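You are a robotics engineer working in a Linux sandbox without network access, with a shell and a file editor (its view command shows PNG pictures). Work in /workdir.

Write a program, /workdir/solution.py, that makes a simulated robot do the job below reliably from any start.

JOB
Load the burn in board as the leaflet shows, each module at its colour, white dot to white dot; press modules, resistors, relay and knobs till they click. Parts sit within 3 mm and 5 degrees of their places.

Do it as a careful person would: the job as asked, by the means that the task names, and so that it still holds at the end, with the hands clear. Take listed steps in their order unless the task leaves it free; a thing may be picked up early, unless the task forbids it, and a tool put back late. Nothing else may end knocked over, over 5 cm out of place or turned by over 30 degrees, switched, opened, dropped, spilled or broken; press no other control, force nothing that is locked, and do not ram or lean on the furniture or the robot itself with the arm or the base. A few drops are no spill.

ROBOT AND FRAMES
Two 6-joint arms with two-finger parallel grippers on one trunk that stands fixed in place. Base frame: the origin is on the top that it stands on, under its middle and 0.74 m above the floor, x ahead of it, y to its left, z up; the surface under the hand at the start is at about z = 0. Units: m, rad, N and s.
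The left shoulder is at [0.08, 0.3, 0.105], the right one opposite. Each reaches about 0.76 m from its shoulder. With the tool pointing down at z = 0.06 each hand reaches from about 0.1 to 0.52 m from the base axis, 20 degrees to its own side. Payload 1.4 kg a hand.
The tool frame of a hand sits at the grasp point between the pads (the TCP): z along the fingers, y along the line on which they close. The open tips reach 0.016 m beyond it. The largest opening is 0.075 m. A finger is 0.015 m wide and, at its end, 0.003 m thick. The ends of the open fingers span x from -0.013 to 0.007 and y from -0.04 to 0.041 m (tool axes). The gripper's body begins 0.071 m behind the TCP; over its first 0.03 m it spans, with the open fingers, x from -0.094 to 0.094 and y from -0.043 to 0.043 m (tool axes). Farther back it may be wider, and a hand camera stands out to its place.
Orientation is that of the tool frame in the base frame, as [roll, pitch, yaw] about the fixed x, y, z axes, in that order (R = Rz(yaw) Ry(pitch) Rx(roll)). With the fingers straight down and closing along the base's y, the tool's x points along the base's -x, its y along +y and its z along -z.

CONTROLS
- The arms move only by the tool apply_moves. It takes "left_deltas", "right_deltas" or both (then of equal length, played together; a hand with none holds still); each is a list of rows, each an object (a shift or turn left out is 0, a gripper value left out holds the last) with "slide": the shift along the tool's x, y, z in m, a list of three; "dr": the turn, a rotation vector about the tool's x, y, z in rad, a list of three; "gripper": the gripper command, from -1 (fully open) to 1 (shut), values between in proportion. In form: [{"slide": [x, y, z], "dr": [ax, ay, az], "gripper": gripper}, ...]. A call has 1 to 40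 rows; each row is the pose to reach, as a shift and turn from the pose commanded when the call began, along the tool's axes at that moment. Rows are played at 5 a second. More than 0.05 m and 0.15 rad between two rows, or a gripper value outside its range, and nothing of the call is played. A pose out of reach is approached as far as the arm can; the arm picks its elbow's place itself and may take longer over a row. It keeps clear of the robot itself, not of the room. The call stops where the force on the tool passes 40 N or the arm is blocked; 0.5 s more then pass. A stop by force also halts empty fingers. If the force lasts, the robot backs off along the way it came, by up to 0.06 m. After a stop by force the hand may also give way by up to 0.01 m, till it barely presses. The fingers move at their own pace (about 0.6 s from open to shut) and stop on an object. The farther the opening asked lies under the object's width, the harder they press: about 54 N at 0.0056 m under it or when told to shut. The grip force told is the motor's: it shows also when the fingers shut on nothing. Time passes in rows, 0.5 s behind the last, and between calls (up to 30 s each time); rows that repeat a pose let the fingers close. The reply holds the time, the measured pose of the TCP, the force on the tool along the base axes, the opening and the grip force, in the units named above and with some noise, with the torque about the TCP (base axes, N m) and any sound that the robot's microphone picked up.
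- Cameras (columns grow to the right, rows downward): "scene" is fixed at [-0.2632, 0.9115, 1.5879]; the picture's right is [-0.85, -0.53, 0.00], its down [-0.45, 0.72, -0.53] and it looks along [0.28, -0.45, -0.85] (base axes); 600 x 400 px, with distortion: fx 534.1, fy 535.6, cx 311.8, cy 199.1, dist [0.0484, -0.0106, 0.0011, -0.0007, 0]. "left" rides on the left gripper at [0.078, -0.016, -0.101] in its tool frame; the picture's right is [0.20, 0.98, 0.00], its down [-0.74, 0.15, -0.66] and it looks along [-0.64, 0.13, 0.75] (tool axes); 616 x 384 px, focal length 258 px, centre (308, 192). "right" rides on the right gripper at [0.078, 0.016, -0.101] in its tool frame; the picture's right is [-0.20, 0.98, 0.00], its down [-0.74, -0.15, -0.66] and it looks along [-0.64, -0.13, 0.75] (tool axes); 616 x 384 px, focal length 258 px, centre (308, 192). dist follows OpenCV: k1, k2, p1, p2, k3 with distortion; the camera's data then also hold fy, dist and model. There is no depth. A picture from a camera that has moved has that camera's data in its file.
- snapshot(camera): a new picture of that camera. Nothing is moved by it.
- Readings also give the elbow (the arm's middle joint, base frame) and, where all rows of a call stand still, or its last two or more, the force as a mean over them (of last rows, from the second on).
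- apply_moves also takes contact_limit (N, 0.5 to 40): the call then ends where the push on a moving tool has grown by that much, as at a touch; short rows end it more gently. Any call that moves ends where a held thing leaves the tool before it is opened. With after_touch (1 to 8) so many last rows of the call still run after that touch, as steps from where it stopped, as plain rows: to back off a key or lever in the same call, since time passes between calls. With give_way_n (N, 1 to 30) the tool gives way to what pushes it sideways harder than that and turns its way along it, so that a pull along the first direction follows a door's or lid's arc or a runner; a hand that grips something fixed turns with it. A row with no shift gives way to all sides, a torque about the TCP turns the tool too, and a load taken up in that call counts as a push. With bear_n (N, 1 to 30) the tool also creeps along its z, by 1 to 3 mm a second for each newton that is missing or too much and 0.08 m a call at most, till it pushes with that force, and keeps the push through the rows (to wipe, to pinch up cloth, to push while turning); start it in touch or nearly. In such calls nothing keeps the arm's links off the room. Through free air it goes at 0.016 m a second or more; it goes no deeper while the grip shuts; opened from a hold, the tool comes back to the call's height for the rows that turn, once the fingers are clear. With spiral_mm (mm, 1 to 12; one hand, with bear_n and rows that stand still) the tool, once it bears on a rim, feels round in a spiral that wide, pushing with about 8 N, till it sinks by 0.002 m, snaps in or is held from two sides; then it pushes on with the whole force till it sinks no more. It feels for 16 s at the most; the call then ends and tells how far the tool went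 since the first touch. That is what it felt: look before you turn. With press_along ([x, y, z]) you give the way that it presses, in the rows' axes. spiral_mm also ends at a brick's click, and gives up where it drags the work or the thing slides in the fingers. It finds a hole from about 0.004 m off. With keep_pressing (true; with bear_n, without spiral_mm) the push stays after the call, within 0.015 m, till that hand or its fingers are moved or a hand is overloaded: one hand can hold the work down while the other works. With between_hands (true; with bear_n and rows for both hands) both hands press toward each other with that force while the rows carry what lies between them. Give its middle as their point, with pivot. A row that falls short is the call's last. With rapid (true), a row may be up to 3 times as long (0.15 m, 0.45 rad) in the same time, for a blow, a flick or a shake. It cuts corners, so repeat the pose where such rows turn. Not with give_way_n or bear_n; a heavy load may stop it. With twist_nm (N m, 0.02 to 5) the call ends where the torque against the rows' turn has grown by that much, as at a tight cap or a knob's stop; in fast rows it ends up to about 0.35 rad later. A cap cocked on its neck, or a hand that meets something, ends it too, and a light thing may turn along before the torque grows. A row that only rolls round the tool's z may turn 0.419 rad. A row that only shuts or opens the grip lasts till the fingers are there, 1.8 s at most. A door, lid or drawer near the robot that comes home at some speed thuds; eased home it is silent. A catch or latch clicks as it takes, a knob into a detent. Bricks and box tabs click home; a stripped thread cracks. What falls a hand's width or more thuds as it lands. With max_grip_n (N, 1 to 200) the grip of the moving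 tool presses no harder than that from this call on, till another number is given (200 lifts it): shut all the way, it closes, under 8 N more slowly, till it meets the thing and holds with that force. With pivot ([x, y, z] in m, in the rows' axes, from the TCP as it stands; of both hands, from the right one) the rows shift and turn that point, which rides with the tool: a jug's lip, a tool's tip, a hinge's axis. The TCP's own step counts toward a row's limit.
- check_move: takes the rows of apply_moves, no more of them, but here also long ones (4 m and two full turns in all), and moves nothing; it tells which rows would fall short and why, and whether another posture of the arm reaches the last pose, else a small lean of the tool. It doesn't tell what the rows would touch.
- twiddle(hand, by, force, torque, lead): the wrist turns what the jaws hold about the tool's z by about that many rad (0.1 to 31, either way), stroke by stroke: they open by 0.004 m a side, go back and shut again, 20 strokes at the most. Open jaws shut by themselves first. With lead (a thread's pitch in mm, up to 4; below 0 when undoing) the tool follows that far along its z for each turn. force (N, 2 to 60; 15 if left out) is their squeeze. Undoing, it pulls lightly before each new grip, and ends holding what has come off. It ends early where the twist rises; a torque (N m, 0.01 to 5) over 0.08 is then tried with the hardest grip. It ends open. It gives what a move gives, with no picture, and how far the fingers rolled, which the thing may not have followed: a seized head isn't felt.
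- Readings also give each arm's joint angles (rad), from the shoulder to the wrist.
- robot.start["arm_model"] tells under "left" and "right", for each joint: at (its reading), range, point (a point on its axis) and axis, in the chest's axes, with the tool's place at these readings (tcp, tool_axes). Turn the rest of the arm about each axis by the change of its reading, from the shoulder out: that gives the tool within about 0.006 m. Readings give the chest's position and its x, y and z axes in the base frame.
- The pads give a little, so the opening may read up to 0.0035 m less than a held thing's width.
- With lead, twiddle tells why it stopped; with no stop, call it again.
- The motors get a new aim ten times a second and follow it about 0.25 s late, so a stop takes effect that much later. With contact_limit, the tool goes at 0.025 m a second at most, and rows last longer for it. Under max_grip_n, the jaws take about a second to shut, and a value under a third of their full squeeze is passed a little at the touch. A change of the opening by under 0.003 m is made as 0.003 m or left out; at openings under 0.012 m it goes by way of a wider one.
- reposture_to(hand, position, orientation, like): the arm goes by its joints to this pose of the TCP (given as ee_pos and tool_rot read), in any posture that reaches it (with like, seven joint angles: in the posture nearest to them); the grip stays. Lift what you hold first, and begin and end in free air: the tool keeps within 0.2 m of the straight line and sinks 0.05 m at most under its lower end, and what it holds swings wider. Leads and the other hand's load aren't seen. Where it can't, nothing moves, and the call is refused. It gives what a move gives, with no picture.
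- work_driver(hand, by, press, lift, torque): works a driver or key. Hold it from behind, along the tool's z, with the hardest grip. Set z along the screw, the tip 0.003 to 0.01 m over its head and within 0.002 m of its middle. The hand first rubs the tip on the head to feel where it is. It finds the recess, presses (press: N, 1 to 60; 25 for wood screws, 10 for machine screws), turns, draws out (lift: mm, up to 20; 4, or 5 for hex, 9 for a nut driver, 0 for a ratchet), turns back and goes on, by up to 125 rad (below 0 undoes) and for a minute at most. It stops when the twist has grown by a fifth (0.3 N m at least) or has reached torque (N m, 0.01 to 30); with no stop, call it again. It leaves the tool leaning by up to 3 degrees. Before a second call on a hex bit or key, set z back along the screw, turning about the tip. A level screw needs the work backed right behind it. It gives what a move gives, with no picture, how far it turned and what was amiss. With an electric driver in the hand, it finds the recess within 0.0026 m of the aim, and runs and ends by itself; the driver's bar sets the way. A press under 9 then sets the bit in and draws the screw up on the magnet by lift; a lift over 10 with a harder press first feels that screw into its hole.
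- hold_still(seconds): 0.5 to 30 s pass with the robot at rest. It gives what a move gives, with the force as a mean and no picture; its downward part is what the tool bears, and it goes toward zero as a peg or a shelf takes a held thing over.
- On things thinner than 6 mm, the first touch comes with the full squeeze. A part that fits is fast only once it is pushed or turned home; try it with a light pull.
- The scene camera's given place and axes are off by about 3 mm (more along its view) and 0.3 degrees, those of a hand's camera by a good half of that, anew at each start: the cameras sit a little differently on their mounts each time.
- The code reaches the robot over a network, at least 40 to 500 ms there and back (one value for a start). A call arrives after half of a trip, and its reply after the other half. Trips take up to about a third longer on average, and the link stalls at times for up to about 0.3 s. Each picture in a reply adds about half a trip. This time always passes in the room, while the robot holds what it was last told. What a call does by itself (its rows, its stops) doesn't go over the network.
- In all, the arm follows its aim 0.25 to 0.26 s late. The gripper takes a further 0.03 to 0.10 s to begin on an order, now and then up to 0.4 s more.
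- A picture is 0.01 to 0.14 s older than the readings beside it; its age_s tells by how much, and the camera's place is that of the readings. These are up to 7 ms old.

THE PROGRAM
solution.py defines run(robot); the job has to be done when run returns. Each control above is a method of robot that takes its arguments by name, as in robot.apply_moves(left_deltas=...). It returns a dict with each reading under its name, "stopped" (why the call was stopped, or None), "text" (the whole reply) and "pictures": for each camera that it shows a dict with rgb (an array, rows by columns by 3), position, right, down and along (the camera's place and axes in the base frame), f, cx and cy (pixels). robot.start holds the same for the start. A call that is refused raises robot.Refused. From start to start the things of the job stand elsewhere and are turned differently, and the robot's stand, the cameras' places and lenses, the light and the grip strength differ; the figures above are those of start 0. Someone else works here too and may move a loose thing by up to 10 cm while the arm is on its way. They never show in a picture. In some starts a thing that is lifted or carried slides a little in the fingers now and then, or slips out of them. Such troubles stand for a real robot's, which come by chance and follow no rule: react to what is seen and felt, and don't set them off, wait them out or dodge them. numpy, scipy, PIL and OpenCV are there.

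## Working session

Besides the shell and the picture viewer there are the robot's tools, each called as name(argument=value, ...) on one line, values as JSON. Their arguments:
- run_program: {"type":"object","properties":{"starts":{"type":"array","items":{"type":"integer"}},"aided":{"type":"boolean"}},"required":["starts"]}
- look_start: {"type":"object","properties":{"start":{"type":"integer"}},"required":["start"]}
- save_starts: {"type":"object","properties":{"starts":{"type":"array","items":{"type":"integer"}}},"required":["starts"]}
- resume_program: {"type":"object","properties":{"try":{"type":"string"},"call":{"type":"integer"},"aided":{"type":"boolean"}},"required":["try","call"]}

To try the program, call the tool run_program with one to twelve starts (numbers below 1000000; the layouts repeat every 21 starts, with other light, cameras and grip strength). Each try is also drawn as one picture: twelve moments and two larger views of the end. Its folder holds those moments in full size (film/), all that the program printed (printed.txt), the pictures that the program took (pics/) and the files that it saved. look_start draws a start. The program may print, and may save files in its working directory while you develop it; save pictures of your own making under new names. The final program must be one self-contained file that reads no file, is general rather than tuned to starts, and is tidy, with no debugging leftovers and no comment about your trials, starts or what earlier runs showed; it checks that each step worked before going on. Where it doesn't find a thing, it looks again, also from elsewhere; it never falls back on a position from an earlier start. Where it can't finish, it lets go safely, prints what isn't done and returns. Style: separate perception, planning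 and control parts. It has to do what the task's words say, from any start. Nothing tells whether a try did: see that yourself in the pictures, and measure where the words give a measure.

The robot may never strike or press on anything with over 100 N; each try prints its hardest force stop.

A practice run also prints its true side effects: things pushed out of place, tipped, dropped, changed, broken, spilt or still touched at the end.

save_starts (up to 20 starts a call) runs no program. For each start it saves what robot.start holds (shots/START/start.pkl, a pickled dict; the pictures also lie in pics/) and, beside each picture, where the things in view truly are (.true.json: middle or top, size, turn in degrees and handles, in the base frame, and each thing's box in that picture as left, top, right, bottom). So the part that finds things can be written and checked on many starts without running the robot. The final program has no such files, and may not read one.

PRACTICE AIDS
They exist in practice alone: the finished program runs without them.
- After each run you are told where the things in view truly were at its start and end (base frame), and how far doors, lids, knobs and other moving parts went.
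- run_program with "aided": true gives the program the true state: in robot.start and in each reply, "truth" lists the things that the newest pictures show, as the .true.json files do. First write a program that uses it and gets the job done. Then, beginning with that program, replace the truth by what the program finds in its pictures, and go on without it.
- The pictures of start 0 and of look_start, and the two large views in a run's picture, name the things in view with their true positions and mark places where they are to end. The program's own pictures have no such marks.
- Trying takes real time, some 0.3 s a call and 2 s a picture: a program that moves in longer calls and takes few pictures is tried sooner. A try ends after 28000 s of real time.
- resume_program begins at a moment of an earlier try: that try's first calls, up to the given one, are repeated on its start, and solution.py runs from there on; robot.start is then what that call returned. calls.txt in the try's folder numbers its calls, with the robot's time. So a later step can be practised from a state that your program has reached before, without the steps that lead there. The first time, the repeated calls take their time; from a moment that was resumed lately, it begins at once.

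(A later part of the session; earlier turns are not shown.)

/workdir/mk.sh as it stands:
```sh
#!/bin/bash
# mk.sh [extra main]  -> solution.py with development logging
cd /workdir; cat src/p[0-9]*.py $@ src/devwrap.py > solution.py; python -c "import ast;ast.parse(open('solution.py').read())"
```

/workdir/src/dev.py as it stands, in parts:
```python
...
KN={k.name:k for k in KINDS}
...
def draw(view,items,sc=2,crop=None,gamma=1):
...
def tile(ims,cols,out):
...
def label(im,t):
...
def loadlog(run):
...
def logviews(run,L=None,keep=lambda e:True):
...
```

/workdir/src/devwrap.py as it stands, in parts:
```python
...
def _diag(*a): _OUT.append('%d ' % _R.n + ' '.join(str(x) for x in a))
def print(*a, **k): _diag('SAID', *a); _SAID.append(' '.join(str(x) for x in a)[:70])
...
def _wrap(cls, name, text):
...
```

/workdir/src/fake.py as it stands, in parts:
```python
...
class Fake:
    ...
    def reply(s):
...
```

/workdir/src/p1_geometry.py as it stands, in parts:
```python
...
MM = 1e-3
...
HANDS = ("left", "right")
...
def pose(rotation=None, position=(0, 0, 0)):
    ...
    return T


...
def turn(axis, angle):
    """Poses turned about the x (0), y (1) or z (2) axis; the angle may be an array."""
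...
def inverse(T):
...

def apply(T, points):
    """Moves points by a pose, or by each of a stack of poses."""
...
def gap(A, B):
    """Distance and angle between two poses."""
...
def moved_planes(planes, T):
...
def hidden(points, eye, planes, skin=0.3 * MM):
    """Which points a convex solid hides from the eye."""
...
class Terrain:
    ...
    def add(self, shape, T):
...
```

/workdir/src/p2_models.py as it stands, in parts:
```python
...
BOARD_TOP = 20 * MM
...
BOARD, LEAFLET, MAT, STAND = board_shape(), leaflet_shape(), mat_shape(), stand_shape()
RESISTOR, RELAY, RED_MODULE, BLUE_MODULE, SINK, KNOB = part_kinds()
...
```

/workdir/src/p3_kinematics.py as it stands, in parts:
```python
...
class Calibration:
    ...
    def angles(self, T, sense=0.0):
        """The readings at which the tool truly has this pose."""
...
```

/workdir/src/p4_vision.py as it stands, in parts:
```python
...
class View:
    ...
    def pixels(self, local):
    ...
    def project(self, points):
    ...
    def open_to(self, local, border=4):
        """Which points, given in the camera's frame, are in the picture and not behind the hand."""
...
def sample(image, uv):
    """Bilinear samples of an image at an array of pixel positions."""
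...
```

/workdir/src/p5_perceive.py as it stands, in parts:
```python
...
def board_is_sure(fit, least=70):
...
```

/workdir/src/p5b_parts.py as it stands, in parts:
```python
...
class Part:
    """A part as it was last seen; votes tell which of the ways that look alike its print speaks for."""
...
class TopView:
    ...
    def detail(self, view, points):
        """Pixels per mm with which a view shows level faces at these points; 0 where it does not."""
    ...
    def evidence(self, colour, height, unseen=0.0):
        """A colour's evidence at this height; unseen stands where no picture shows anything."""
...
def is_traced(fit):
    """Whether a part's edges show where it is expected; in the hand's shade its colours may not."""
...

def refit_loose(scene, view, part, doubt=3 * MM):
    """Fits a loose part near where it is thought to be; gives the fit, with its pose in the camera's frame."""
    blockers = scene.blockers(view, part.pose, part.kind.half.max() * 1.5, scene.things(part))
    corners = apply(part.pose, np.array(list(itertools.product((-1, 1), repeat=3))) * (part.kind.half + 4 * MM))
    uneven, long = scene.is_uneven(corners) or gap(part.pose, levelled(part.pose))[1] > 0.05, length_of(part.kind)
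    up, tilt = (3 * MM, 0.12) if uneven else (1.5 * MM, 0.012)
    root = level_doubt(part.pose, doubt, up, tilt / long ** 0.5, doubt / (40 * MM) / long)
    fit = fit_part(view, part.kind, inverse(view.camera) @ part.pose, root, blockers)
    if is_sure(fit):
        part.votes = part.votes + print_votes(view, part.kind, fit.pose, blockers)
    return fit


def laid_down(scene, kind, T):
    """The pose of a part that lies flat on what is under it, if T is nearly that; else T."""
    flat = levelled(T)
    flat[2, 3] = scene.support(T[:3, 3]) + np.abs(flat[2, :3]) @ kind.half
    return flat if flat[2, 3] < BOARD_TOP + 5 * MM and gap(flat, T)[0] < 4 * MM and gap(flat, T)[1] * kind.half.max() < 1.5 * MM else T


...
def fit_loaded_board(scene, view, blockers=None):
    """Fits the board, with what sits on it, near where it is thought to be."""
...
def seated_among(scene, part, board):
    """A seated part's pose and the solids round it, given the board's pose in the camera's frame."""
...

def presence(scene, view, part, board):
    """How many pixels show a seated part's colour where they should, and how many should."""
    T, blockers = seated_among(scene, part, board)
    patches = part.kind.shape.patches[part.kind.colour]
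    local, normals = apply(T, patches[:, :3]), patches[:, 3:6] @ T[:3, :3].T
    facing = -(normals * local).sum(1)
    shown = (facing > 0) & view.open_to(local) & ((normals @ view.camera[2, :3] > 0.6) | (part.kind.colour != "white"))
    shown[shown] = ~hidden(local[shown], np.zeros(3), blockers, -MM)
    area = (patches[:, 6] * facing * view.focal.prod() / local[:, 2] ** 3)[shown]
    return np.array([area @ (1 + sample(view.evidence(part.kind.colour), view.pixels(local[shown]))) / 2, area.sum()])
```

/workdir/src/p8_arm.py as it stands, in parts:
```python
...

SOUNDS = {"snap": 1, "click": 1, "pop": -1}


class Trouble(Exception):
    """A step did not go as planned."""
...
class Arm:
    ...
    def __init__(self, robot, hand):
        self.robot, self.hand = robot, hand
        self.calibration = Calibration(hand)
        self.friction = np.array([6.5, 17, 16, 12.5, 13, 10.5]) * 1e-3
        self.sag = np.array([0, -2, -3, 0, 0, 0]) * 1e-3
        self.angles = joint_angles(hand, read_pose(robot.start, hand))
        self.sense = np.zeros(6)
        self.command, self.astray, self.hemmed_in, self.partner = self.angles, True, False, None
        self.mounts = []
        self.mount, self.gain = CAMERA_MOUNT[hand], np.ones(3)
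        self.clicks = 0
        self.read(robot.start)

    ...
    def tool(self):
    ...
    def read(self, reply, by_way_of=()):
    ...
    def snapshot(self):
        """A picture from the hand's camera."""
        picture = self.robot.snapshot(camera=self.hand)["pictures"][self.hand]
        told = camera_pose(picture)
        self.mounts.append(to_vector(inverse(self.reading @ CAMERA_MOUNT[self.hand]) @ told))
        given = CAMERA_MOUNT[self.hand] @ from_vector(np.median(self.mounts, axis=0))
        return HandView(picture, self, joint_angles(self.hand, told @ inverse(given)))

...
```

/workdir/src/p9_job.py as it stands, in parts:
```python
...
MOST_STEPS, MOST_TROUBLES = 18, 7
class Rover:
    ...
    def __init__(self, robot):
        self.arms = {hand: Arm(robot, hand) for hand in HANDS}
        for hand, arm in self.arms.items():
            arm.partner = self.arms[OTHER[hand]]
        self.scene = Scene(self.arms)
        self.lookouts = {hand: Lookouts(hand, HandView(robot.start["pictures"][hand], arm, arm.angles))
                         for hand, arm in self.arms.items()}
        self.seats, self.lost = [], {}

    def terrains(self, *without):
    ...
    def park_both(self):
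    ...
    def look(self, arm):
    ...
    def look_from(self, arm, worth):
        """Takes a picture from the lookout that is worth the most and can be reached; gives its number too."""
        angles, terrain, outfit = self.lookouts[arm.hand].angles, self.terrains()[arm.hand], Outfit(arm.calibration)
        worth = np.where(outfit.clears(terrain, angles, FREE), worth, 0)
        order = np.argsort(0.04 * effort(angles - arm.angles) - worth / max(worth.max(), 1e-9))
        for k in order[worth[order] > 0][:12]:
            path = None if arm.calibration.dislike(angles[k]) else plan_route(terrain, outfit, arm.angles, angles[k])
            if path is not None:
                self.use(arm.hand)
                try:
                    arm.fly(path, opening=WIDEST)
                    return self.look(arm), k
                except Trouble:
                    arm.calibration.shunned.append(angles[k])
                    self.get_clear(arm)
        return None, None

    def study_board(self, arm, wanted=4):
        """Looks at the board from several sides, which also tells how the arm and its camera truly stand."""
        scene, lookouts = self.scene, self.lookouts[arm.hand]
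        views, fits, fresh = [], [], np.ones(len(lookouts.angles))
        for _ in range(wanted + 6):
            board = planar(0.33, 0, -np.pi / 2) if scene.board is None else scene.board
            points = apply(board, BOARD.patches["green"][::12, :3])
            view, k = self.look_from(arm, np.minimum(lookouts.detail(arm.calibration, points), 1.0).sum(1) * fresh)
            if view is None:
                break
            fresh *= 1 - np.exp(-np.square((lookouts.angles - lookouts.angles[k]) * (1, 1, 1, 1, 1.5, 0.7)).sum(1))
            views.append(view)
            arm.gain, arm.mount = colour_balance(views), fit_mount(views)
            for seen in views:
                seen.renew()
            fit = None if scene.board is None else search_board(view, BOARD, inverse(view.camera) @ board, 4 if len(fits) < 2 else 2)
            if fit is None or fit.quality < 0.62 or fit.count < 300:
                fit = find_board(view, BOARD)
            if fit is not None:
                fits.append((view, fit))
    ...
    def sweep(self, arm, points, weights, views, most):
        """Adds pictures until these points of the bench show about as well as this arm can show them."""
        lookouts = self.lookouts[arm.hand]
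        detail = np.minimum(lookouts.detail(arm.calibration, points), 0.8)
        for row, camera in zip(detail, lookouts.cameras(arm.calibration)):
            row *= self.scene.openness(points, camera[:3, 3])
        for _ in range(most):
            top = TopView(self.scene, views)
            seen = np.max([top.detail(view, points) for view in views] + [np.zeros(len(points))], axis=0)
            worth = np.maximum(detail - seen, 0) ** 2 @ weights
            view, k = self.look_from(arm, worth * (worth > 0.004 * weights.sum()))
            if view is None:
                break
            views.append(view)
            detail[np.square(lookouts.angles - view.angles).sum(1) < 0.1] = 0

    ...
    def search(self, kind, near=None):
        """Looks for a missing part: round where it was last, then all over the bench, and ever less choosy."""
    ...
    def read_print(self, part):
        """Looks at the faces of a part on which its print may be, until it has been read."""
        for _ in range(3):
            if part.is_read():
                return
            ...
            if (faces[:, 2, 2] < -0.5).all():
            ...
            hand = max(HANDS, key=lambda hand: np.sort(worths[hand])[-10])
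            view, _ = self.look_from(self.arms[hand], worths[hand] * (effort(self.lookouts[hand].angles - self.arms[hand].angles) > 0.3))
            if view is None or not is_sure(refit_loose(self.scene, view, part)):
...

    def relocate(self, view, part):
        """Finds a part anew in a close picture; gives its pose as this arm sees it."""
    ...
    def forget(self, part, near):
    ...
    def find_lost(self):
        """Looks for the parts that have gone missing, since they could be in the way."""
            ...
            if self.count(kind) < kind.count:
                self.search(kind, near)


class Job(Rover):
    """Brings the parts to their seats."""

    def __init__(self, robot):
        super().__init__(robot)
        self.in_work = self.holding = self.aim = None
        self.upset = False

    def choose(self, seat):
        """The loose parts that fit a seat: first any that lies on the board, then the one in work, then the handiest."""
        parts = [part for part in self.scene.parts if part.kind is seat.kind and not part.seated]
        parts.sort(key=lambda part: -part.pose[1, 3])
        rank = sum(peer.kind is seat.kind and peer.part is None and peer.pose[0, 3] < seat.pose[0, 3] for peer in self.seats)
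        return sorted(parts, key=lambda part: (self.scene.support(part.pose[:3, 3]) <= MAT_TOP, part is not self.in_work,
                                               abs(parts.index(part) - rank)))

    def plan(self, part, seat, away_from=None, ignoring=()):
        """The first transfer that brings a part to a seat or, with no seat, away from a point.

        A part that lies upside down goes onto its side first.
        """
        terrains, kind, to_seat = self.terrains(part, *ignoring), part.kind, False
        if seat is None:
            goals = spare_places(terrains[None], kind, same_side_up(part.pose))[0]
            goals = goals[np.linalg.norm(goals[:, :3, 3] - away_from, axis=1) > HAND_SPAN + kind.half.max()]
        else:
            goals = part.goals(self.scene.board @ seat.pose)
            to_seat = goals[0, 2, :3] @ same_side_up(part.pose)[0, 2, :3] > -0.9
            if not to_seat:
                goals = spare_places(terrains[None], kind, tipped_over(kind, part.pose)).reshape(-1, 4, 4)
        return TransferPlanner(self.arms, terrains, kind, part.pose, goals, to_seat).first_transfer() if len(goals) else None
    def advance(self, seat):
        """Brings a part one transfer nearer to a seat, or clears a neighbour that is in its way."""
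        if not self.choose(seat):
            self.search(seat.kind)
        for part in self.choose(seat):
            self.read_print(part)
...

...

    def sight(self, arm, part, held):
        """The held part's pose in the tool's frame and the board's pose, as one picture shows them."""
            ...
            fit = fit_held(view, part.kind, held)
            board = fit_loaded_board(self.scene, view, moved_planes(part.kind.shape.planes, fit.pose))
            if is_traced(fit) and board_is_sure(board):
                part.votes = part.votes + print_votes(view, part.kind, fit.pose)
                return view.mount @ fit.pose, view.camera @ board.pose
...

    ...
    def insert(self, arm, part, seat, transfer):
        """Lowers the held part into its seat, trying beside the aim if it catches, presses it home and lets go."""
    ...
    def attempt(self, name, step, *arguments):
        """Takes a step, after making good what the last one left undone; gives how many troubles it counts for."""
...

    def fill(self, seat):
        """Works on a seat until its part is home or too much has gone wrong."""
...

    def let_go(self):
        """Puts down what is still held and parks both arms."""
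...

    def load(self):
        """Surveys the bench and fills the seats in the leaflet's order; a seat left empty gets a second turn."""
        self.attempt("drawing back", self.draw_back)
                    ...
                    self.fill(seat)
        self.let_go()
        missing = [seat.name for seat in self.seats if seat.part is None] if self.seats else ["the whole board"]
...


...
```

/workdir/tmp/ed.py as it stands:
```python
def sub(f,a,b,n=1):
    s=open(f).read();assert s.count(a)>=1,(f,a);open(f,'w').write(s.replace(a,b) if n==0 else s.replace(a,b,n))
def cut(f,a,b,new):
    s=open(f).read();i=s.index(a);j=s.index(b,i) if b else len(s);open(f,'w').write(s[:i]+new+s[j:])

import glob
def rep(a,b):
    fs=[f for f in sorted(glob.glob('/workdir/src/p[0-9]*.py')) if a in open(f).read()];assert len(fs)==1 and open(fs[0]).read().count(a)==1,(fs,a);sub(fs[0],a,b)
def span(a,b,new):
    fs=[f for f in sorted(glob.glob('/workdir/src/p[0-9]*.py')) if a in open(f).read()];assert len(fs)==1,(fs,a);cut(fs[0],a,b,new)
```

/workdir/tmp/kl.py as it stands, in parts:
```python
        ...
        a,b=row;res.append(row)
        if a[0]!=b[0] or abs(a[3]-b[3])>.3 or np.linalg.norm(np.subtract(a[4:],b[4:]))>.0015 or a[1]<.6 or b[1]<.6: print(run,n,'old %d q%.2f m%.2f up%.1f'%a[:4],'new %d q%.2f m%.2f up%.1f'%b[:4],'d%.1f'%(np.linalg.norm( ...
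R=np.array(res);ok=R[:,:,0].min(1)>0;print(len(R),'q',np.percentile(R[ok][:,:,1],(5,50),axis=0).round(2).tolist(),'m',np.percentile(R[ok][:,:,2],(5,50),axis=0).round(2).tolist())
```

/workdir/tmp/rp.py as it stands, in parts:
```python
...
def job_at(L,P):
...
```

```bash
cd /workdir && grep -n "look_from" src/p*.py && sed -n 290,304p src/p9_job.py && PYTHONPATH=tmp python - <<'E'
from ed import *
span('def presence(scene, view, part, board):',None,'''def is_missing(scene, view, part, board, in_front=()):
    """Whether a picture shows a seated part's place well, but not the part's colour there."""
    T, blockers = seated_among(scene, part, board)
    patches = part.kind.shape.patches[part.kind.colour]
    local, normals = apply(T, patches[:, :3]), patches[:, 3:6] @ T[:3, :3].T
    facing = -(normals * local).sum(1)
    shown = (facing > 0) & view.open_to(local) & ((normals @ view.camera[2, :3] > 0.6) | (part.kind.colour != "white"))
    shown[shown] = ~hidden(local[shown], np.zeros(3), [*blockers, *in_front], -MM)
    area = (patches[:, 6] * facing * view.focal.prod() / local[:, 2] ** 3)[shown]
    return area.sum() > 60 and area @ sample(view.evidence(part.kind.colour), view.pixels(local[shown])) < -0.25 * area.sum()
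''')
rep('''SOUNDS = {"snap": 1, "click": 1, "pop": -1}


''','''''')
rep('''        self.clicks = 0
        self.read(robot.start)''','''        self.clicks = self.pops = 0
        self.read(robot.start)''')
rep('''        self.clicks += sum(SOUNDS.get(word, 0) for word in re.findall(r"\\w+", str(reply.get("heard"))))
''','''        self.listen(reply)

    def listen(self, reply):
        """Counts the parts that snap home and those that pop out again."""
        sounds = re.findall(r"\\w+", str(reply.get("heard")))
        self.clicks += sounds.count("snap") + sounds.count("click") - sounds.count("pop")
        self.pops += sounds.count("pop")
''')
rep('''        picture = self.robot.snapshot(camera=self.hand)["pictures"][self.hand]
''','''        reply = self.robot.snapshot(camera=self.hand)
        self.listen(reply)
        picture = reply["pictures"][self.hand]
''')
rep('''can be reached; gives its number too."""''','''can be reached; gives None if there is none."""''')
rep('''                    return self.look(arm), k
''','''                    return self.look(arm)
''')
rep('''        return None, None

    def study_board''','''        return None

    def look_at_board(self, arm, board, views):
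        """Takes a picture of the board, from elsewhere than this arm took these earlier ones."""
        lookouts = self.lookouts[arm.hand]
        worth = np.minimum(lookouts.detail(arm.calibration, apply(board, BOARD.patches["green"][::12, :3])), 1.0).sum(1)
        for view in views:
            if view.arm is arm:
                worth *= 1 - np.exp(-np.square((lookouts.angles - view.angles) * (1, 1, 1, 1, 1.5, 0.7)).sum(1))
        return self.look_from(arm, worth)

    def study_board''')
rep('''        scene, lookouts = self.scene, self.lookouts[arm.hand]
        views, fits, fresh = [], [], np.ones(len(lookouts.angles))
''','''        scene, views, fits = self.scene, [], []
''')
rep('''            points = apply(board, BOARD.patches["green"][::12, :3])
            view, k = self.look_from(arm, np.minimum(lookouts.detail(arm.calibration, points), 1.0).sum(1) * fresh)
            if view is None:
                break
            fresh *= 1 - np.exp(-np.square((lookouts.angles - lookouts.angles[k]) * (1, 1, 1, 1, 1.5, 0.7)).sum(1))
''','''            view = self.look_at_board(arm, board, views)
            if view is None:
                break
''')
rep('view, k = self.look_from(arm, worth * (worth >','view = self.look_from(arm, worth * (worth >')
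rep('view, _ = self.look_from(self.arms[hand]','view = self.look_from(self.arms[hand]')
rep('''                self.search(kind, near)


class Job''','''                self.search(kind, near)

    def inspect(self):
        """Looks the loaded board over with both hands; a seat whose part is missing in two pictures counts as empty again."""
        scene, views = self.scene, []
        misses = {seat: 0 for seat in self.seats if seat.part is not None}
        self.suspicious = False
        for arm in self.arms.values():
            arm.pops = 0
        for hand in HANDS * 3:
            view = self.look_at_board(self.arms[hand], scene.board, views)
            if view is None:
                continue
            views.append(view)
            board = fit_loaded_board(scene, view)
            if board_is_sure(board):
                for seat in misses:
                    misses[seat] += is_missing(scene, view, seat.part, board.pose)
                if len(views) >= (4 if 1 in misses.values() else 2):
                    break
        for seat, count in misses.items():
            if count > 1:
                print(f"{seat.name}: the part has left its seat")
                self.forget(seat.part, seat.part.pose[:3, 3])
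                seat.part = None
        self.find_lost()

    def needs_inspection(self):
        """Whether a seated part has been heard or seen to come loose."""
        return self.suspicious or any(arm.pops for arm in self.arms.values())


class Job''')
rep('''        self.seats, self.lost = [], {}
''','''        self.seats, self.lost, self.suspicious = [], {}, False
''')
rep('''        self.upset = False

    def choose''','''        self.upset, self.suspects = False, set()

    def choose''')
rep('''or clears a neighbour that is in its way."""
''','''or clears a neighbour that is in its way."""
        if self.needs_inspection():
            return self.inspect()
''')
rep('''            board = fit_loaded_board(self.scene, view, moved_planes(part.kind.shape.planes, fit.pose))
            if is_traced(fit) and board_is_sure(board):
''','''            in_front = moved_planes(part.kind.shape.planes, fit.pose)
            board = fit_loaded_board(self.scene, view, in_front)
            if is_traced(fit) and board_is_sure(board):
                self.watch_seated(view, board.pose, in_front)
''')
rep('''    def sight(self, arm, part, held):''','''    def watch_seated(self, view, board, in_front):
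        """Breaks off if a seated part has come loose; one picture's word for that is taken once for each part."""
        for part in self.scene.parts:
            if part.seated and part not in self.suspects and is_missing(self.scene, view, part, board, in_front):
                self.suspects.add(part)
                self.suspicious = True
        if self.needs_inspection():
            raise Trouble("something may have come loose on the board")

    def sight(self, arm, part, held):''')
span('    def fill(self, seat):','    def let_go','''    def fill(self, seats):
        """Works on the first empty one of these seats, until each has its part or too much has gone wrong with it."""
        patience = dict.fromkeys(seats, MOST_STEPS)
        while empty := [seat for seat in seats if seat.part is None and patience[seat] > 0]:
            patience[empty[0]] -= 1 + 1.5 * self.attempt(empty[0].name, self.advance, empty[0])

    def complete(self, seats):
        """Fills these seats and looks them over; those that are empty then get a second turn."""
        for _ in range(2):
            self.fill(seats)
            self.attempt("inspection", self.inspect)
            if all(seat.part is not None for seat in seats) and not self.needs_inspection():
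                return

''')
span('''        """Surveys the bench and fills the seats in the leaflet's order; a seat''','        self.let_go()','''        """Surveys the bench and fills the seats in the leaflet's order, checking each layer before the next covers it."""
        self.attempt("drawing back", self.draw_back)
        for _ in range(3):
            if not self.seats:
                self.attempt("survey", self.survey)
        for later in ((SINK, KNOB), (KNOB,), ()) if self.seats else ():
            self.complete([seat for seat in self.seats if seat.kind not in later])
''')
E
sed -n 1,12p src/p8_arm.py; cat src/exp11.py; python --version
```

```text
src/p9_job.py:73:    def look_from(self, arm, worth):
src/p9_job.py:97:            view, k = self.look_from(arm, np.minimum(lookouts.detail(arm.calibration, points), 1.0).sum(1) * fresh)
src/p9_job.py:131:            view, k = self.look_from(arm, worth * (worth > 0.004 * weights.sum()))
src/p9_job.py:231:            view, _ = self.look_from(self.arms[hand], worths[hand] * (effort(self.lookouts[hand].angles - self.arms[hand].angles) > 0.3))

        A part that lies upside down goes onto its side first.
        """
        terrains, kind, to_seat = self.terrains(part, *ignoring), part.kind, False
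        if seat is None:
            goals = spare_places(terrains[None], kind, same_side_up(part.pose))[0]
            goals = goals[np.linalg.norm(goals[:, :3, 3] - away_from, axis=1) > HAND_SPAN + kind.half.max()]
        else:
            goals = part.goals(self.scene.board @ seat.pose)
            to_seat = goals[0, 2, :3] @ same_side_up(part.pose)[0, 2, :3] > -0.9
            if not to_seat:
                goals = spare_places(terrains[None], kind, tipped_over(kind, part.pose)).reshape(-1, 4, 4)
        return TransferPlanner(self.arms, terrains, kind, part.pose, goals, to_seat).first_transfer() if len(goals) else None

    def advance(self, seat):


# ======================================================================================
# Control: one arm
# ======================================================================================

class Trouble(Exception):
    """A step did not go as planned."""


class Stuck(Trouble):
    """Nothing can be done for a seat as things stand."""


def run(robot):
    job = Job(robot)
    job.draw_back()
    job.survey()
    seat = [s for s in job.seats if s.kind is KNOB][1]
    for _ in range(3):
        knobs = [p for p in job.scene.parts if p.kind is KNOB and p.pose[0, 3] > 0.58]
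        if not knobs:
            job.attempt("search", job.search, KNOB, np.array([0.62, -0.33, 0]))
            continue
        job.attempt("read", job.read_print, knobs[0])
        job.attempt("far", job.move, knobs[0], seat)
Python 3.13.15
```

```bash
cd /workdir && PYTHONPATH=tmp python - <<'E'
from ed import *
rep('''        self.suspicious = False
        for arm in self.arms.values():
            arm.pops = 0
''','''        for arm in self.arms.values():
            self.suspicious, arm.pops = True, 0
''')
rep('''                seat.part = None
        self.find_lost()
''','''                seat.part = None
        self.suspicious = False
        self.find_lost()
        self.park_both()
''')
E
cat >> src/devwrap.py <<'E'
_is_missing = is_missing
def is_missing(scene, view, part, board, *a):
    r = _is_missing(scene, view, part, board, *a)
    if r: _diag('  MISSING', view.n, part.kind.name, part.pose[:3, 3].round(3), 'held' if a else 'inspection')
    return r
_wrap(Rover, 'inspect', lambda j, r, n: 'inspected in %d calls' % (_R.n - n))
E
cat > src/exp12.py <<'E'


def run(robot):
    robot.start["pictures"] = {h: robot.snapshot(camera=h)["pictures"][h] for h in HANDS}
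    job = Job(robot)
    collect = job.collect
    def first(views, least):
        job.collect = collect
        for seat in job.seats[:3]:
            seat.part = Part(seat.kind, job.scene.board @ seat.pose, 2.0, seated=True)
            job.scene.parts.append(seat.part)
        collect(views, least)
    job.collect = first
    job.arms["left"].pops = 1
    job.load()
E
./mk.sh; python tmp/undef.py; ./mk.sh src/exp12.py
```

```text
undefined set()
unused []
write-only attributes set()
unknown attributes set()
```

resume_program(try="026_start77", call=158)

```text
start 77: the program ran to its end; ended at 2027 s after 800 calls; force stops 0; side effects: none; picture: runs/029_start77/film.png
truly, at the start (base frame, m): heat sink middle [0.384, -0.213, 0.011], turned 0.0 degrees; heat sink middle [0.357, -0.316, 0.011], turned -8.0 degrees; red hybrid module middle [0.348, 0.225, 0.015], turned -90.0 degrees; blue hybrid module middle [0.285, 0.167, 0.015], turned -90.0 degrees; blue hybrid module middle [0.411, 0.225, 0.015], turned 90.0 degrees; red hybrid module middle [0.411, 0.167, 0.015], turned -90.0 degrees; blue hybrid module middle [0.467, 0.179, 0.015], turned -90.0 degrees; red hybrid module middle [0.668, 0.262, 0.009], turned 108.0 degrees; blue hybrid module middle [0.285, 0.225, 0.015], turned -90.0 degrees; red hybrid module middle [0.348, 0.167, 0.015], turned -90.0 degrees; load resistor middle [0.189, 0.069, 0.006], turned 103.0 degrees; load resistor middle [0.528, 0.361, 0.006], turned -39.0 degrees; load resistor middle [0.369, 0.369, 0.006], turned -28.0 degrees; load resistor middle [0.486, 0.096, 0.006], turned -167.0 degrees; push knob middle [0.207, -0.37, 0.009], turned 76.0 degrees; push knob middle [0.19, -0.159, 0.009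], turned 63.0 degrees
truly, at the end (base frame, m): heat sink middle [0.362, -0.031, 0.052], turned 90.0 degrees; heat sink middle [0.295, -0.029, 0.052], turned 90.0 degrees; red hybrid module middle [0.362, -0.006, 0.033], turned -90.0 degrees; blue hybrid module middle [0.294, -0.054, 0.033], turned -90.0 degrees; blue hybrid module middle [0.294, -0.006, 0.033], turned -90.0 degrees; red hybrid module middle [0.294, -0.102, 0.033], turned -90.0 degrees; blue hybrid module middle [0.362, -0.054, 0.033], turned -90.0 degrees; red hybrid module middle [0.294, 0.042, 0.033], turned -90.0 degrees; blue hybrid module middle [0.362, 0.042, 0.033], turned -90.0 degrees; red hybrid module middle [0.362, -0.102, 0.033], turned -90.0 degrees; load resistor middle [0.418, -0.102, 0.038], turned -90.0 degrees; load resistor middle [0.418, -0.006, 0.038], turned -90.0 degrees; load resistor middle [0.418, 0.042, 0.038], turned -90.0 degrees; load resistor middle [0.418, -0.054, 0.038], turned -90.0 degrees; push knob middle [0.294, 0.078, 0.056], turned -40.0 degrees; push knob middle [0.362, 0.078, 0.056], turned -154.0 degrees
calls 800 pics 124 sim 2027 cpu 122 {'moves': 27, 'tries': 21, 'taps': 1, 'searches': 3} said 6 ['resistor 3: the part has left its seat', 'red module 3: the red module is not where it was', 'red module 3: the red module is not where it was'] ['the board is loaded']
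```

```bash
cd /workdir && cut -c1-170 runs/029_start77/diag.txt | grep -v "lined up\|pressed\|down at" | head -90
```

```text
51 survey 19 parts, least merit 1.51 l0.75+0.7 l0.82+0.7 l0.91+0.6 l0.88+0.6 l0.83+0.7 l0.90+0.6 l0.87+0.6 l0.87+0.5
54   MISSING 54 resistor [ 0.415 -0.063  0.038] inspection
57   MISSING 57 resistor [ 0.415 -0.063  0.038] inspection
57 SAID resistor 3: the part has left its seat
61   search resistor -> 4 B0.88/1263 B0.81/1322 l0.84+1.0
62 inspected in 11 calls
78  pick resistor left at 0.391 -0.056 0.042 tilt 41>35 w28 cost 1.7 final 0 l0.62+0.9 l0.70+0.9 l0.59+0.8 l0.67+0.8
91  pick resistor left at 0.290 0.263 0.012 tilt 0>0 w28 cost 5.0 final 0 l0.70+0.9
104  pick resistor left at 0.285 0.269 0.011 tilt 35>45 w28 cost 3.5 final 0 l0.90+1.0
120  pick resistor right at 0.154 -0.065 0.015 tilt 10>10 w28 cost 1.4 final 1 l0.76+0.9
144 resistor 3: clicked 1 home 1
151  pick resistor left at 0.189 0.065 0.005 tilt 0>0 w28 cost 4.8 final 0 l0.90+0.9
163  pick resistor left at 0.289 0.272 0.011 tilt 35>45 w28 cost 3.3 final 0 l0.86+1.0
177  pick resistor right at 0.154 -0.065 0.015 tilt 5>5 w28 cost 1.3 final 1 l0.81+1.0
197 resistor 4: clicked 1 home 1
209  pick relay right at 0.478 -0.103 0.010 tilt 20>20 w22 cost 4.6 final 0 l0.57+0.9 l0.75+0.9
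220  pick relay right at 0.378 -0.413 0.012 tilt 40>40 w22 cost 3.2 final 0 l0.70+0.9
232  pick relay right at 0.276 -0.411 0.015 tilt 0>0 w22 cost 1.3 final 1 l0.53+0.8
254 relay 1: clicked 1 home 1
264  pick blue module left at 0.287 0.222 0.013 tilt 5>5 w40 cost 2.0 final 1 l0.84+0.5
279 blue module 1: clicked 1 home 1
286  pick red module left at 0.351 0.219 0.013 tilt 5>5 w40 cost 2.0 final 1 l0.87+0.5
305 red module 1: clicked 1 home 1
314  pick blue module left at 0.466 0.169 0.013 tilt 5>5 w26 cost 2.4 final 1 l0.81+0.6
362 blue module 2: clicked 1 home 1
368  pick red module left at 0.348 0.161 0.013 tilt 0>0 w26 cost 3.5 final 0 l0.88+0.7
383  pick red module right at 0.154 -0.070 0.009 tilt 0>0 w40 cost 2.0 final 1 l0.90+0.6
398 red module 2: clicked 1 home 1
401 SAID red module 3: the red module is not where it was
406   search red module -> 4 l0.35+0.2 l0.38+0.2
408 SAID red module 3: the red module is not where it was
413   search red module -> 4 l0.28+0.4 l0.26+0.3
424  pick red module left at 0.668 0.249 0.005 tilt 45>45 w26 cost 6.4 final 0 l0.73+0.5 l0.29+0.4
430 SAID red module 3: no clear way for the left arm
437  pick red module right at 0.155 -0.078 0.008 tilt 5>5 w26 cost 2.1 final 1 l0.85+0.6
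474   tap True
474 red module 3: clicked 0 home 1
480  pick blue module left at 0.413 0.218 0.013 tilt 0>0 w40 cost 1.9 final 1 l0.89+0.7
503 blue module 3: clicked 1 home 1
509  pick blue module left at 0.286 0.163 0.014 tilt 5>5 w40 cost 1.9 final 1 l0.85+0.4 l0.85+0.4
539 blue module 4: clicked 1 home 1
548  pick red module left at 0.411 0.161 0.013 tilt 5>5 w26 cost 2.4 final 1 l0.90+0.7
592 red module 4: clicked 1 home 1
598 inspected in 6 calls B0.81/1321 B0.80/1557
606  pick heat sink right at 0.377 -0.222 0.010 tilt 5>5 w30 cost 1.5 final 1 l0.94+0.7
630 heat sink 1: clicked 0 home 1 B0.79/732 s0.86+0.5
639  pick heat sink right at 0.348 -0.326 0.009 tilt 0>0 w30 cost 1.4 final 1 l0.93+0.8
657 heat sink 2: clicked 0 home 1 B0.80/556 s0.81+0.6
664 inspected in 7 calls B0.83/863 B0.78/916
670  pick knob right at 0.183 -0.163 0.009 tilt 5>5 w16 cost 1.7 final 1 l0.80+0.6
691 knob 1: clicked 1 home 1
703  pick knob right at 0.445 -0.391 0.008 tilt 0>0 w16 cost 1.5 final 1 l0.83+0.7
722 knob 2: clicked 1 home 1
730  pick knob right at 0.195 -0.376 0.009 tilt 0>0 w16 cost 1.6 final 1 l0.82+0.7
756 knob 3: clicked 1 home 1
766  pick knob right at 0.563 -0.430 0.008 tilt 5>5 w16 cost 1.8 final 1 l0.74+0.9 l0.73+0.7
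766 SAID knob 4: the fingers do not get down round the knob
778  pick knob right at 0.563 -0.431 0.009 tilt 20>20 w16 cost 2.0 final 1 l0.71+0.8
793 knob 4: clicked 1 home 1
800 inspected in 7 calls B0.81/944 B0.76/1009
800 SAID the board is loaded
```

```bash
cd /workdir && cat > tmp/cl.py <<'E'
import sys;sys.path.insert(0,'/workdir/src');sys.path.insert(0,'/workdir/tmp')
from rp import *
run=sys.argv[1];ns=list(map(int,sys.argv[2:]));L=loadlog(run);ims=[]
for n in ns:
    P=[e for e in L['log'] if e['kind']=='plan' and e['n']<=n][-1]
    _,_,(v,)=logviews('',L,lambda x:x['n']==n);j=job_at(None,P);part=j.scene.parts[P['part']]
    items=[(part.kind.shape,inverse(v.camera)@part.pose,(0,255,0))]
    fits=[e for e in L['log'] if e['kind']=='fit' and e['n']==n]
    items+=[(KN[e['what']].shape,e['pose']) for e in fits[-1:] if e['what']]
    print(n,part.pose[:3,3],[(round(e['quality'],2),round(e['match'],2),(e['camera']@e['pose'])[:3,3].round(3)) for e in fits])
    u=v.project(part.pose[:3,3]);ims.append(label(draw(v,items,3,(u[0],u[1],90,80)),str(n)))
tile(ims,3,'/workdir/tmp/a.png')
E
python tmp/cl.py 029_start77 401 408 415 418; grep -n "^4[0-3]" runs/029_start77/diag.txt | cut -c1-200
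```

```text
401 [0.6596 0.2485 0.0085] [(0.35, np.float64(0.19), array([0.659, 0.246, 0.009])), (0.38, np.float64(0.19), array([0.66 , 0.244, 0.009]))]
408 [0.6683 0.2478 0.0085] [(0.28, np.float64(0.39), array([0.663, 0.249, 0.006])), (0.26, np.float64(0.33), array([0.66 , 0.25 , 0.008]))]
415 [0.6693 0.2477 0.0085] [(0.73, np.float64(0.51), array([0.668, 0.249, 0.005])), (0.29, np.float64(0.39), array([0.663, 0.249, 0.008]))]
53:401 SAID red module 3: the red module is not where it was
54:406   search red module -> 4 l0.35+0.2 l0.38+0.2
55:408 SAID red module 3: the red module is not where it was
56:413   search red module -> 4 l0.28+0.4 l0.26+0.3
57:424  pick red module left at 0.668 0.249 0.005 tilt 45>45 w26 cost 6.4 final 0 l0.73+0.5 l0.29+0.4
58:429   down at 0.155 -0.070 h0.65+0.6
59:430 SAID red module 3: no clear way for the left arm
60:437  pick red module right at 0.155 -0.078 0.008 tilt 5>5 w26 cost 2.1 final 1 l0.85+0.6Traceback (most recent call last):
  File "/workdir/tmp/cl.py", line 6, in <module>
    _,_,(v,)=logviews('',L,lambda x:x['n']==n);j=job_at(None,P);part=j.scene.parts[P['part']]
        ^^^^
ValueError: not enough values to unpack (expected 1, got 0)
```

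View /workdir/tmp/a.png

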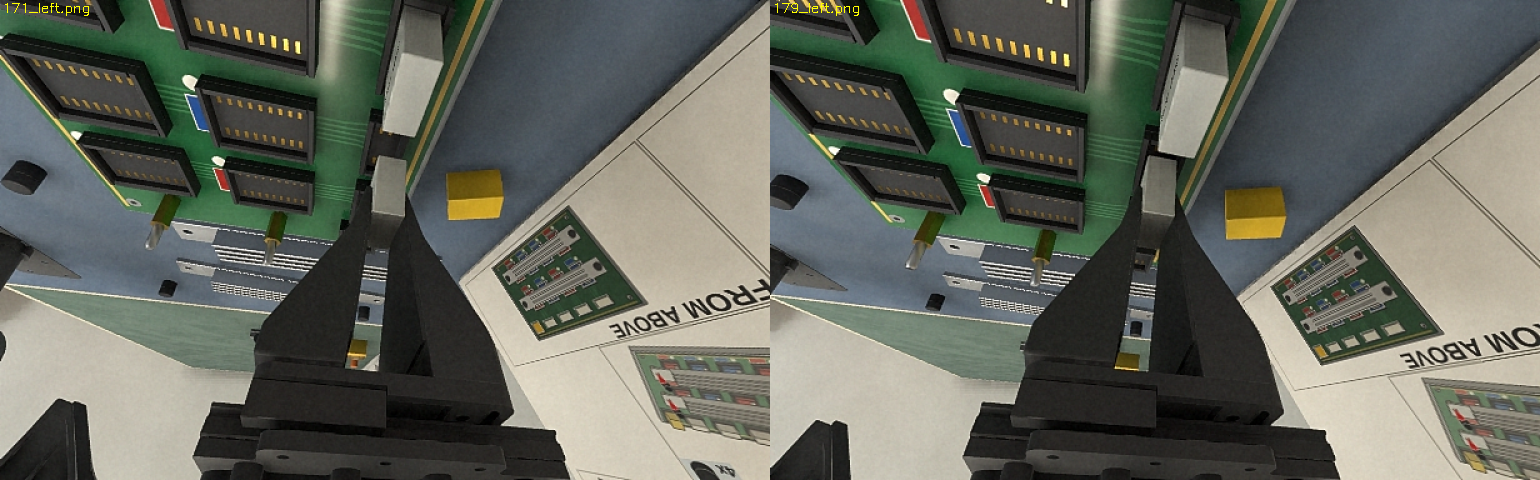

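```bash
cd /workdir && python tmp/cl.py 029_start77 401 408 415 >/dev/null
```

```text
(no output)
```

View /workdir/tmp/a.png

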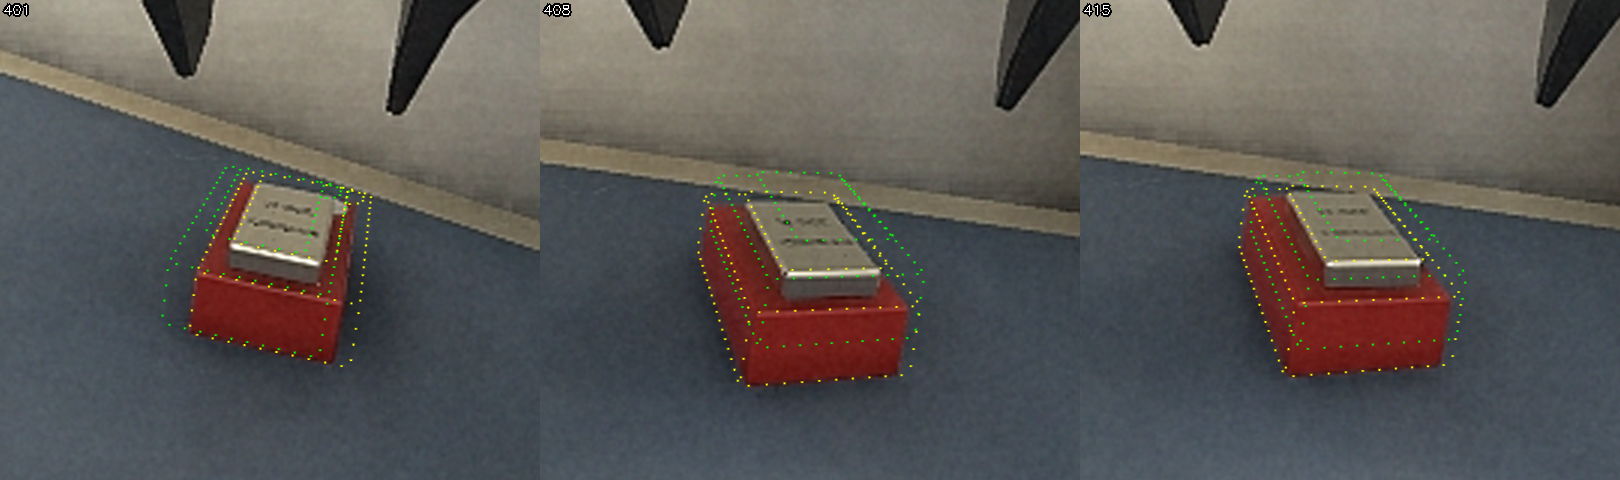

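```bash
cd /workdir && cat > tmp/kl2.py <<'E'
import sys;sys.path.insert(0,'/workdir/src');sys.path.insert(0,'/workdir/tmp')
import dev,inspect
from rp import *
G=vars(dev);res=[];sure=G['is_sure'];last=[]
G['is_sure']=lambda f:(last.append(f),sure(f))[1]
new=G['refit_loose'];src=open('/workdir/src_bak8/p5b_parts.py').read();src=src[src.index('def refit_loose'):src.index('def laid_down')];exec(src,G);old=G['refit_loose']
for run in sys.argv[1:]:
    L=loadlog(run);PL=[e for e in L['log'] if e['kind']=='plan' and e['transfer']];todo={};P=None;lastsend=None
    for e in L['log']:
        if e['kind']=='plan' and e['transfer']: P=e
        if e['kind']=='view': by=e['by'];V=e
        if e['kind']=='fit' and e['f']=='refit_loose' and P and P['parts'][P['part']][0]==e['what'] and e['n']-P['n']<6 and e['quality']+e['match']<1.3 and e['n'] not in todo: todo[e['n']]=P
    for n,P in todo.items():
        _,_,vs=logviews('',L,lambda x:x['n']==n);row=[];v=vs[0]
        if np.linalg.norm(v.tool[:3,3]-P['parts'][P['part']][1][:3,3])>.075: continue
        for f in (old,new):
            G['refit_loose']=f;j=job_at(None,P);j.lost={};j.collect=lambda *a:None;part=j.scene.parts[P['part']];part.votes=part.votes if np.size(part.votes)==len(part.kind.same_look) else np.zeros(len(part.kind.same_look))
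            try: T=j.relocate(v,part);row.append((1,last[-1].quality,last[-1].match,*T[:3,3]))
            except Trouble: row.append((0,last[-1].quality,last[-1].match,0,0,0))
        a,b=row;res.append(row)
        if a[0]!=b[0] or np.linalg.norm(np.subtract(a[3:],b[3:]))>.002: print(run,n,part.kind.name,'old %d q%.2f m%.2f'%a[:3],'new %d q%.2f m%.2f'%b[:3],(np.subtract(b[3:],a[3:])*1e3).round(1) if a[0] and b[0] else '',np.round(b[3:],4))
print(len(res))
E
PYTHONPATH=tmp python - <<'E'
from ed import *
rep("up, tilt = (3 * MM, 0.12) if uneven else (1.5 * MM, 0.012)","up, tilt = (max(3 * MM, doubt / 2), 0.12) if uneven else (doubt / 2, doubt / (250 * MM))")
E
(timeout 550 python tmp/kl2.py 029_start77 025_start72 $(ls runs | grep -E "^(022)") > tmp/o1 2>&1 &  timeout 550 python tmp/kl2.py $(ls runs | grep -E "^(018|019)") > tmp/o2 2>&1 ; wait); tail -n 30 tmp/o1; tail -n 40 tmp/o2
```

```text
029_start77 401 red module old 0 q0.46 m0.36 new 1 q0.73 m0.54  [0.6667 0.2478 0.003 ]
029_start77 408 red module old 0 q0.44 m0.40 new 1 q0.78 m0.51  [0.6676 0.2492 0.0025]
26
019_start51 181 knob old 1 q0.84 m0.32 new 1 q0.88 m0.36 [ 1.4  0.2 -1.7] [0.4665 0.2627 0.0129]
019_start52 54 heat sink old 1 q0.83 m0.78 new 1 q0.89 m0.82 [12.3 -2.   0.1] [ 0.2761 -0.105   0.0139]
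019_start52 821 knob old 1 q0.75 m0.36 new 1 q0.84 m0.39 [ 0.8  0.4 -1.9] [0.3821 0.3647 0.0128]
019_start52 842 knob old 1 q0.75 m0.86 new 1 q0.68 m0.84 [1.2 2.6 1.4] [ 0.1084 -0.1945  0.0126]
019_start52 881 knob old 1 q0.53 m0.86 new 1 q0.66 m0.83 [1.5 5.5 3. ] [ 0.1082 -0.1947  0.014 ]
44
```

```bash
cd /workdir && PYTHONPATH=tmp python - <<'E'
from ed import *
rep('''    return flat if flat[2, 3] < BOARD_TOP + 5 * MM and gap(flat, T)[0] < 4 * MM and gap(flat, T)[1] * kind.half.max() < 1.5 * MM else T
''','''    near = -9 * MM < T[2, 3] - flat[2, 3] < 4 * MM and gap(flat, T)[1] * kind.half.max() < 1.5 * MM
    return flat if near and flat[2, 3] < BOARD_TOP + 5 * MM else T
''')
E
grep -n "def levelled" -A10 src/p*.py; ./mk.sh; python tmp/undef.py
```

```text
src/p1_geometry.py:106:def levelled(T):
src/p1_geometry.py-107-    """The same pose, tipped until its most upright axis is plumb."""
src/p1_geometry.py-108-    k = np.argmax(np.abs(T[2, :3]))
src/p1_geometry.py-109-    axis = T[:3, k] * np.sign(T[2, k])
src/p1_geometry.py-110-    tip = unit(np.cross(axis, UP)) * np.arccos(np.clip(axis[2], -1, 1))
src/p1_geometry.py-111-    return pose(Rotation.from_rotvec(tip).as_matrix() @ T[:3, :3], T[:3, 3])
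src/p1_geometry.py-112-
src/p1_geometry.py-113-
src/p1_geometry.py-114-class Shape:
src/p1_geometry.py-115-    """A thing's convex solids, which hide and block, and its edges, which show in pictures.
src/p1_geometry.py-116-
undefined set()
unused []
write-only attributes set()
unknown attributes set()
```

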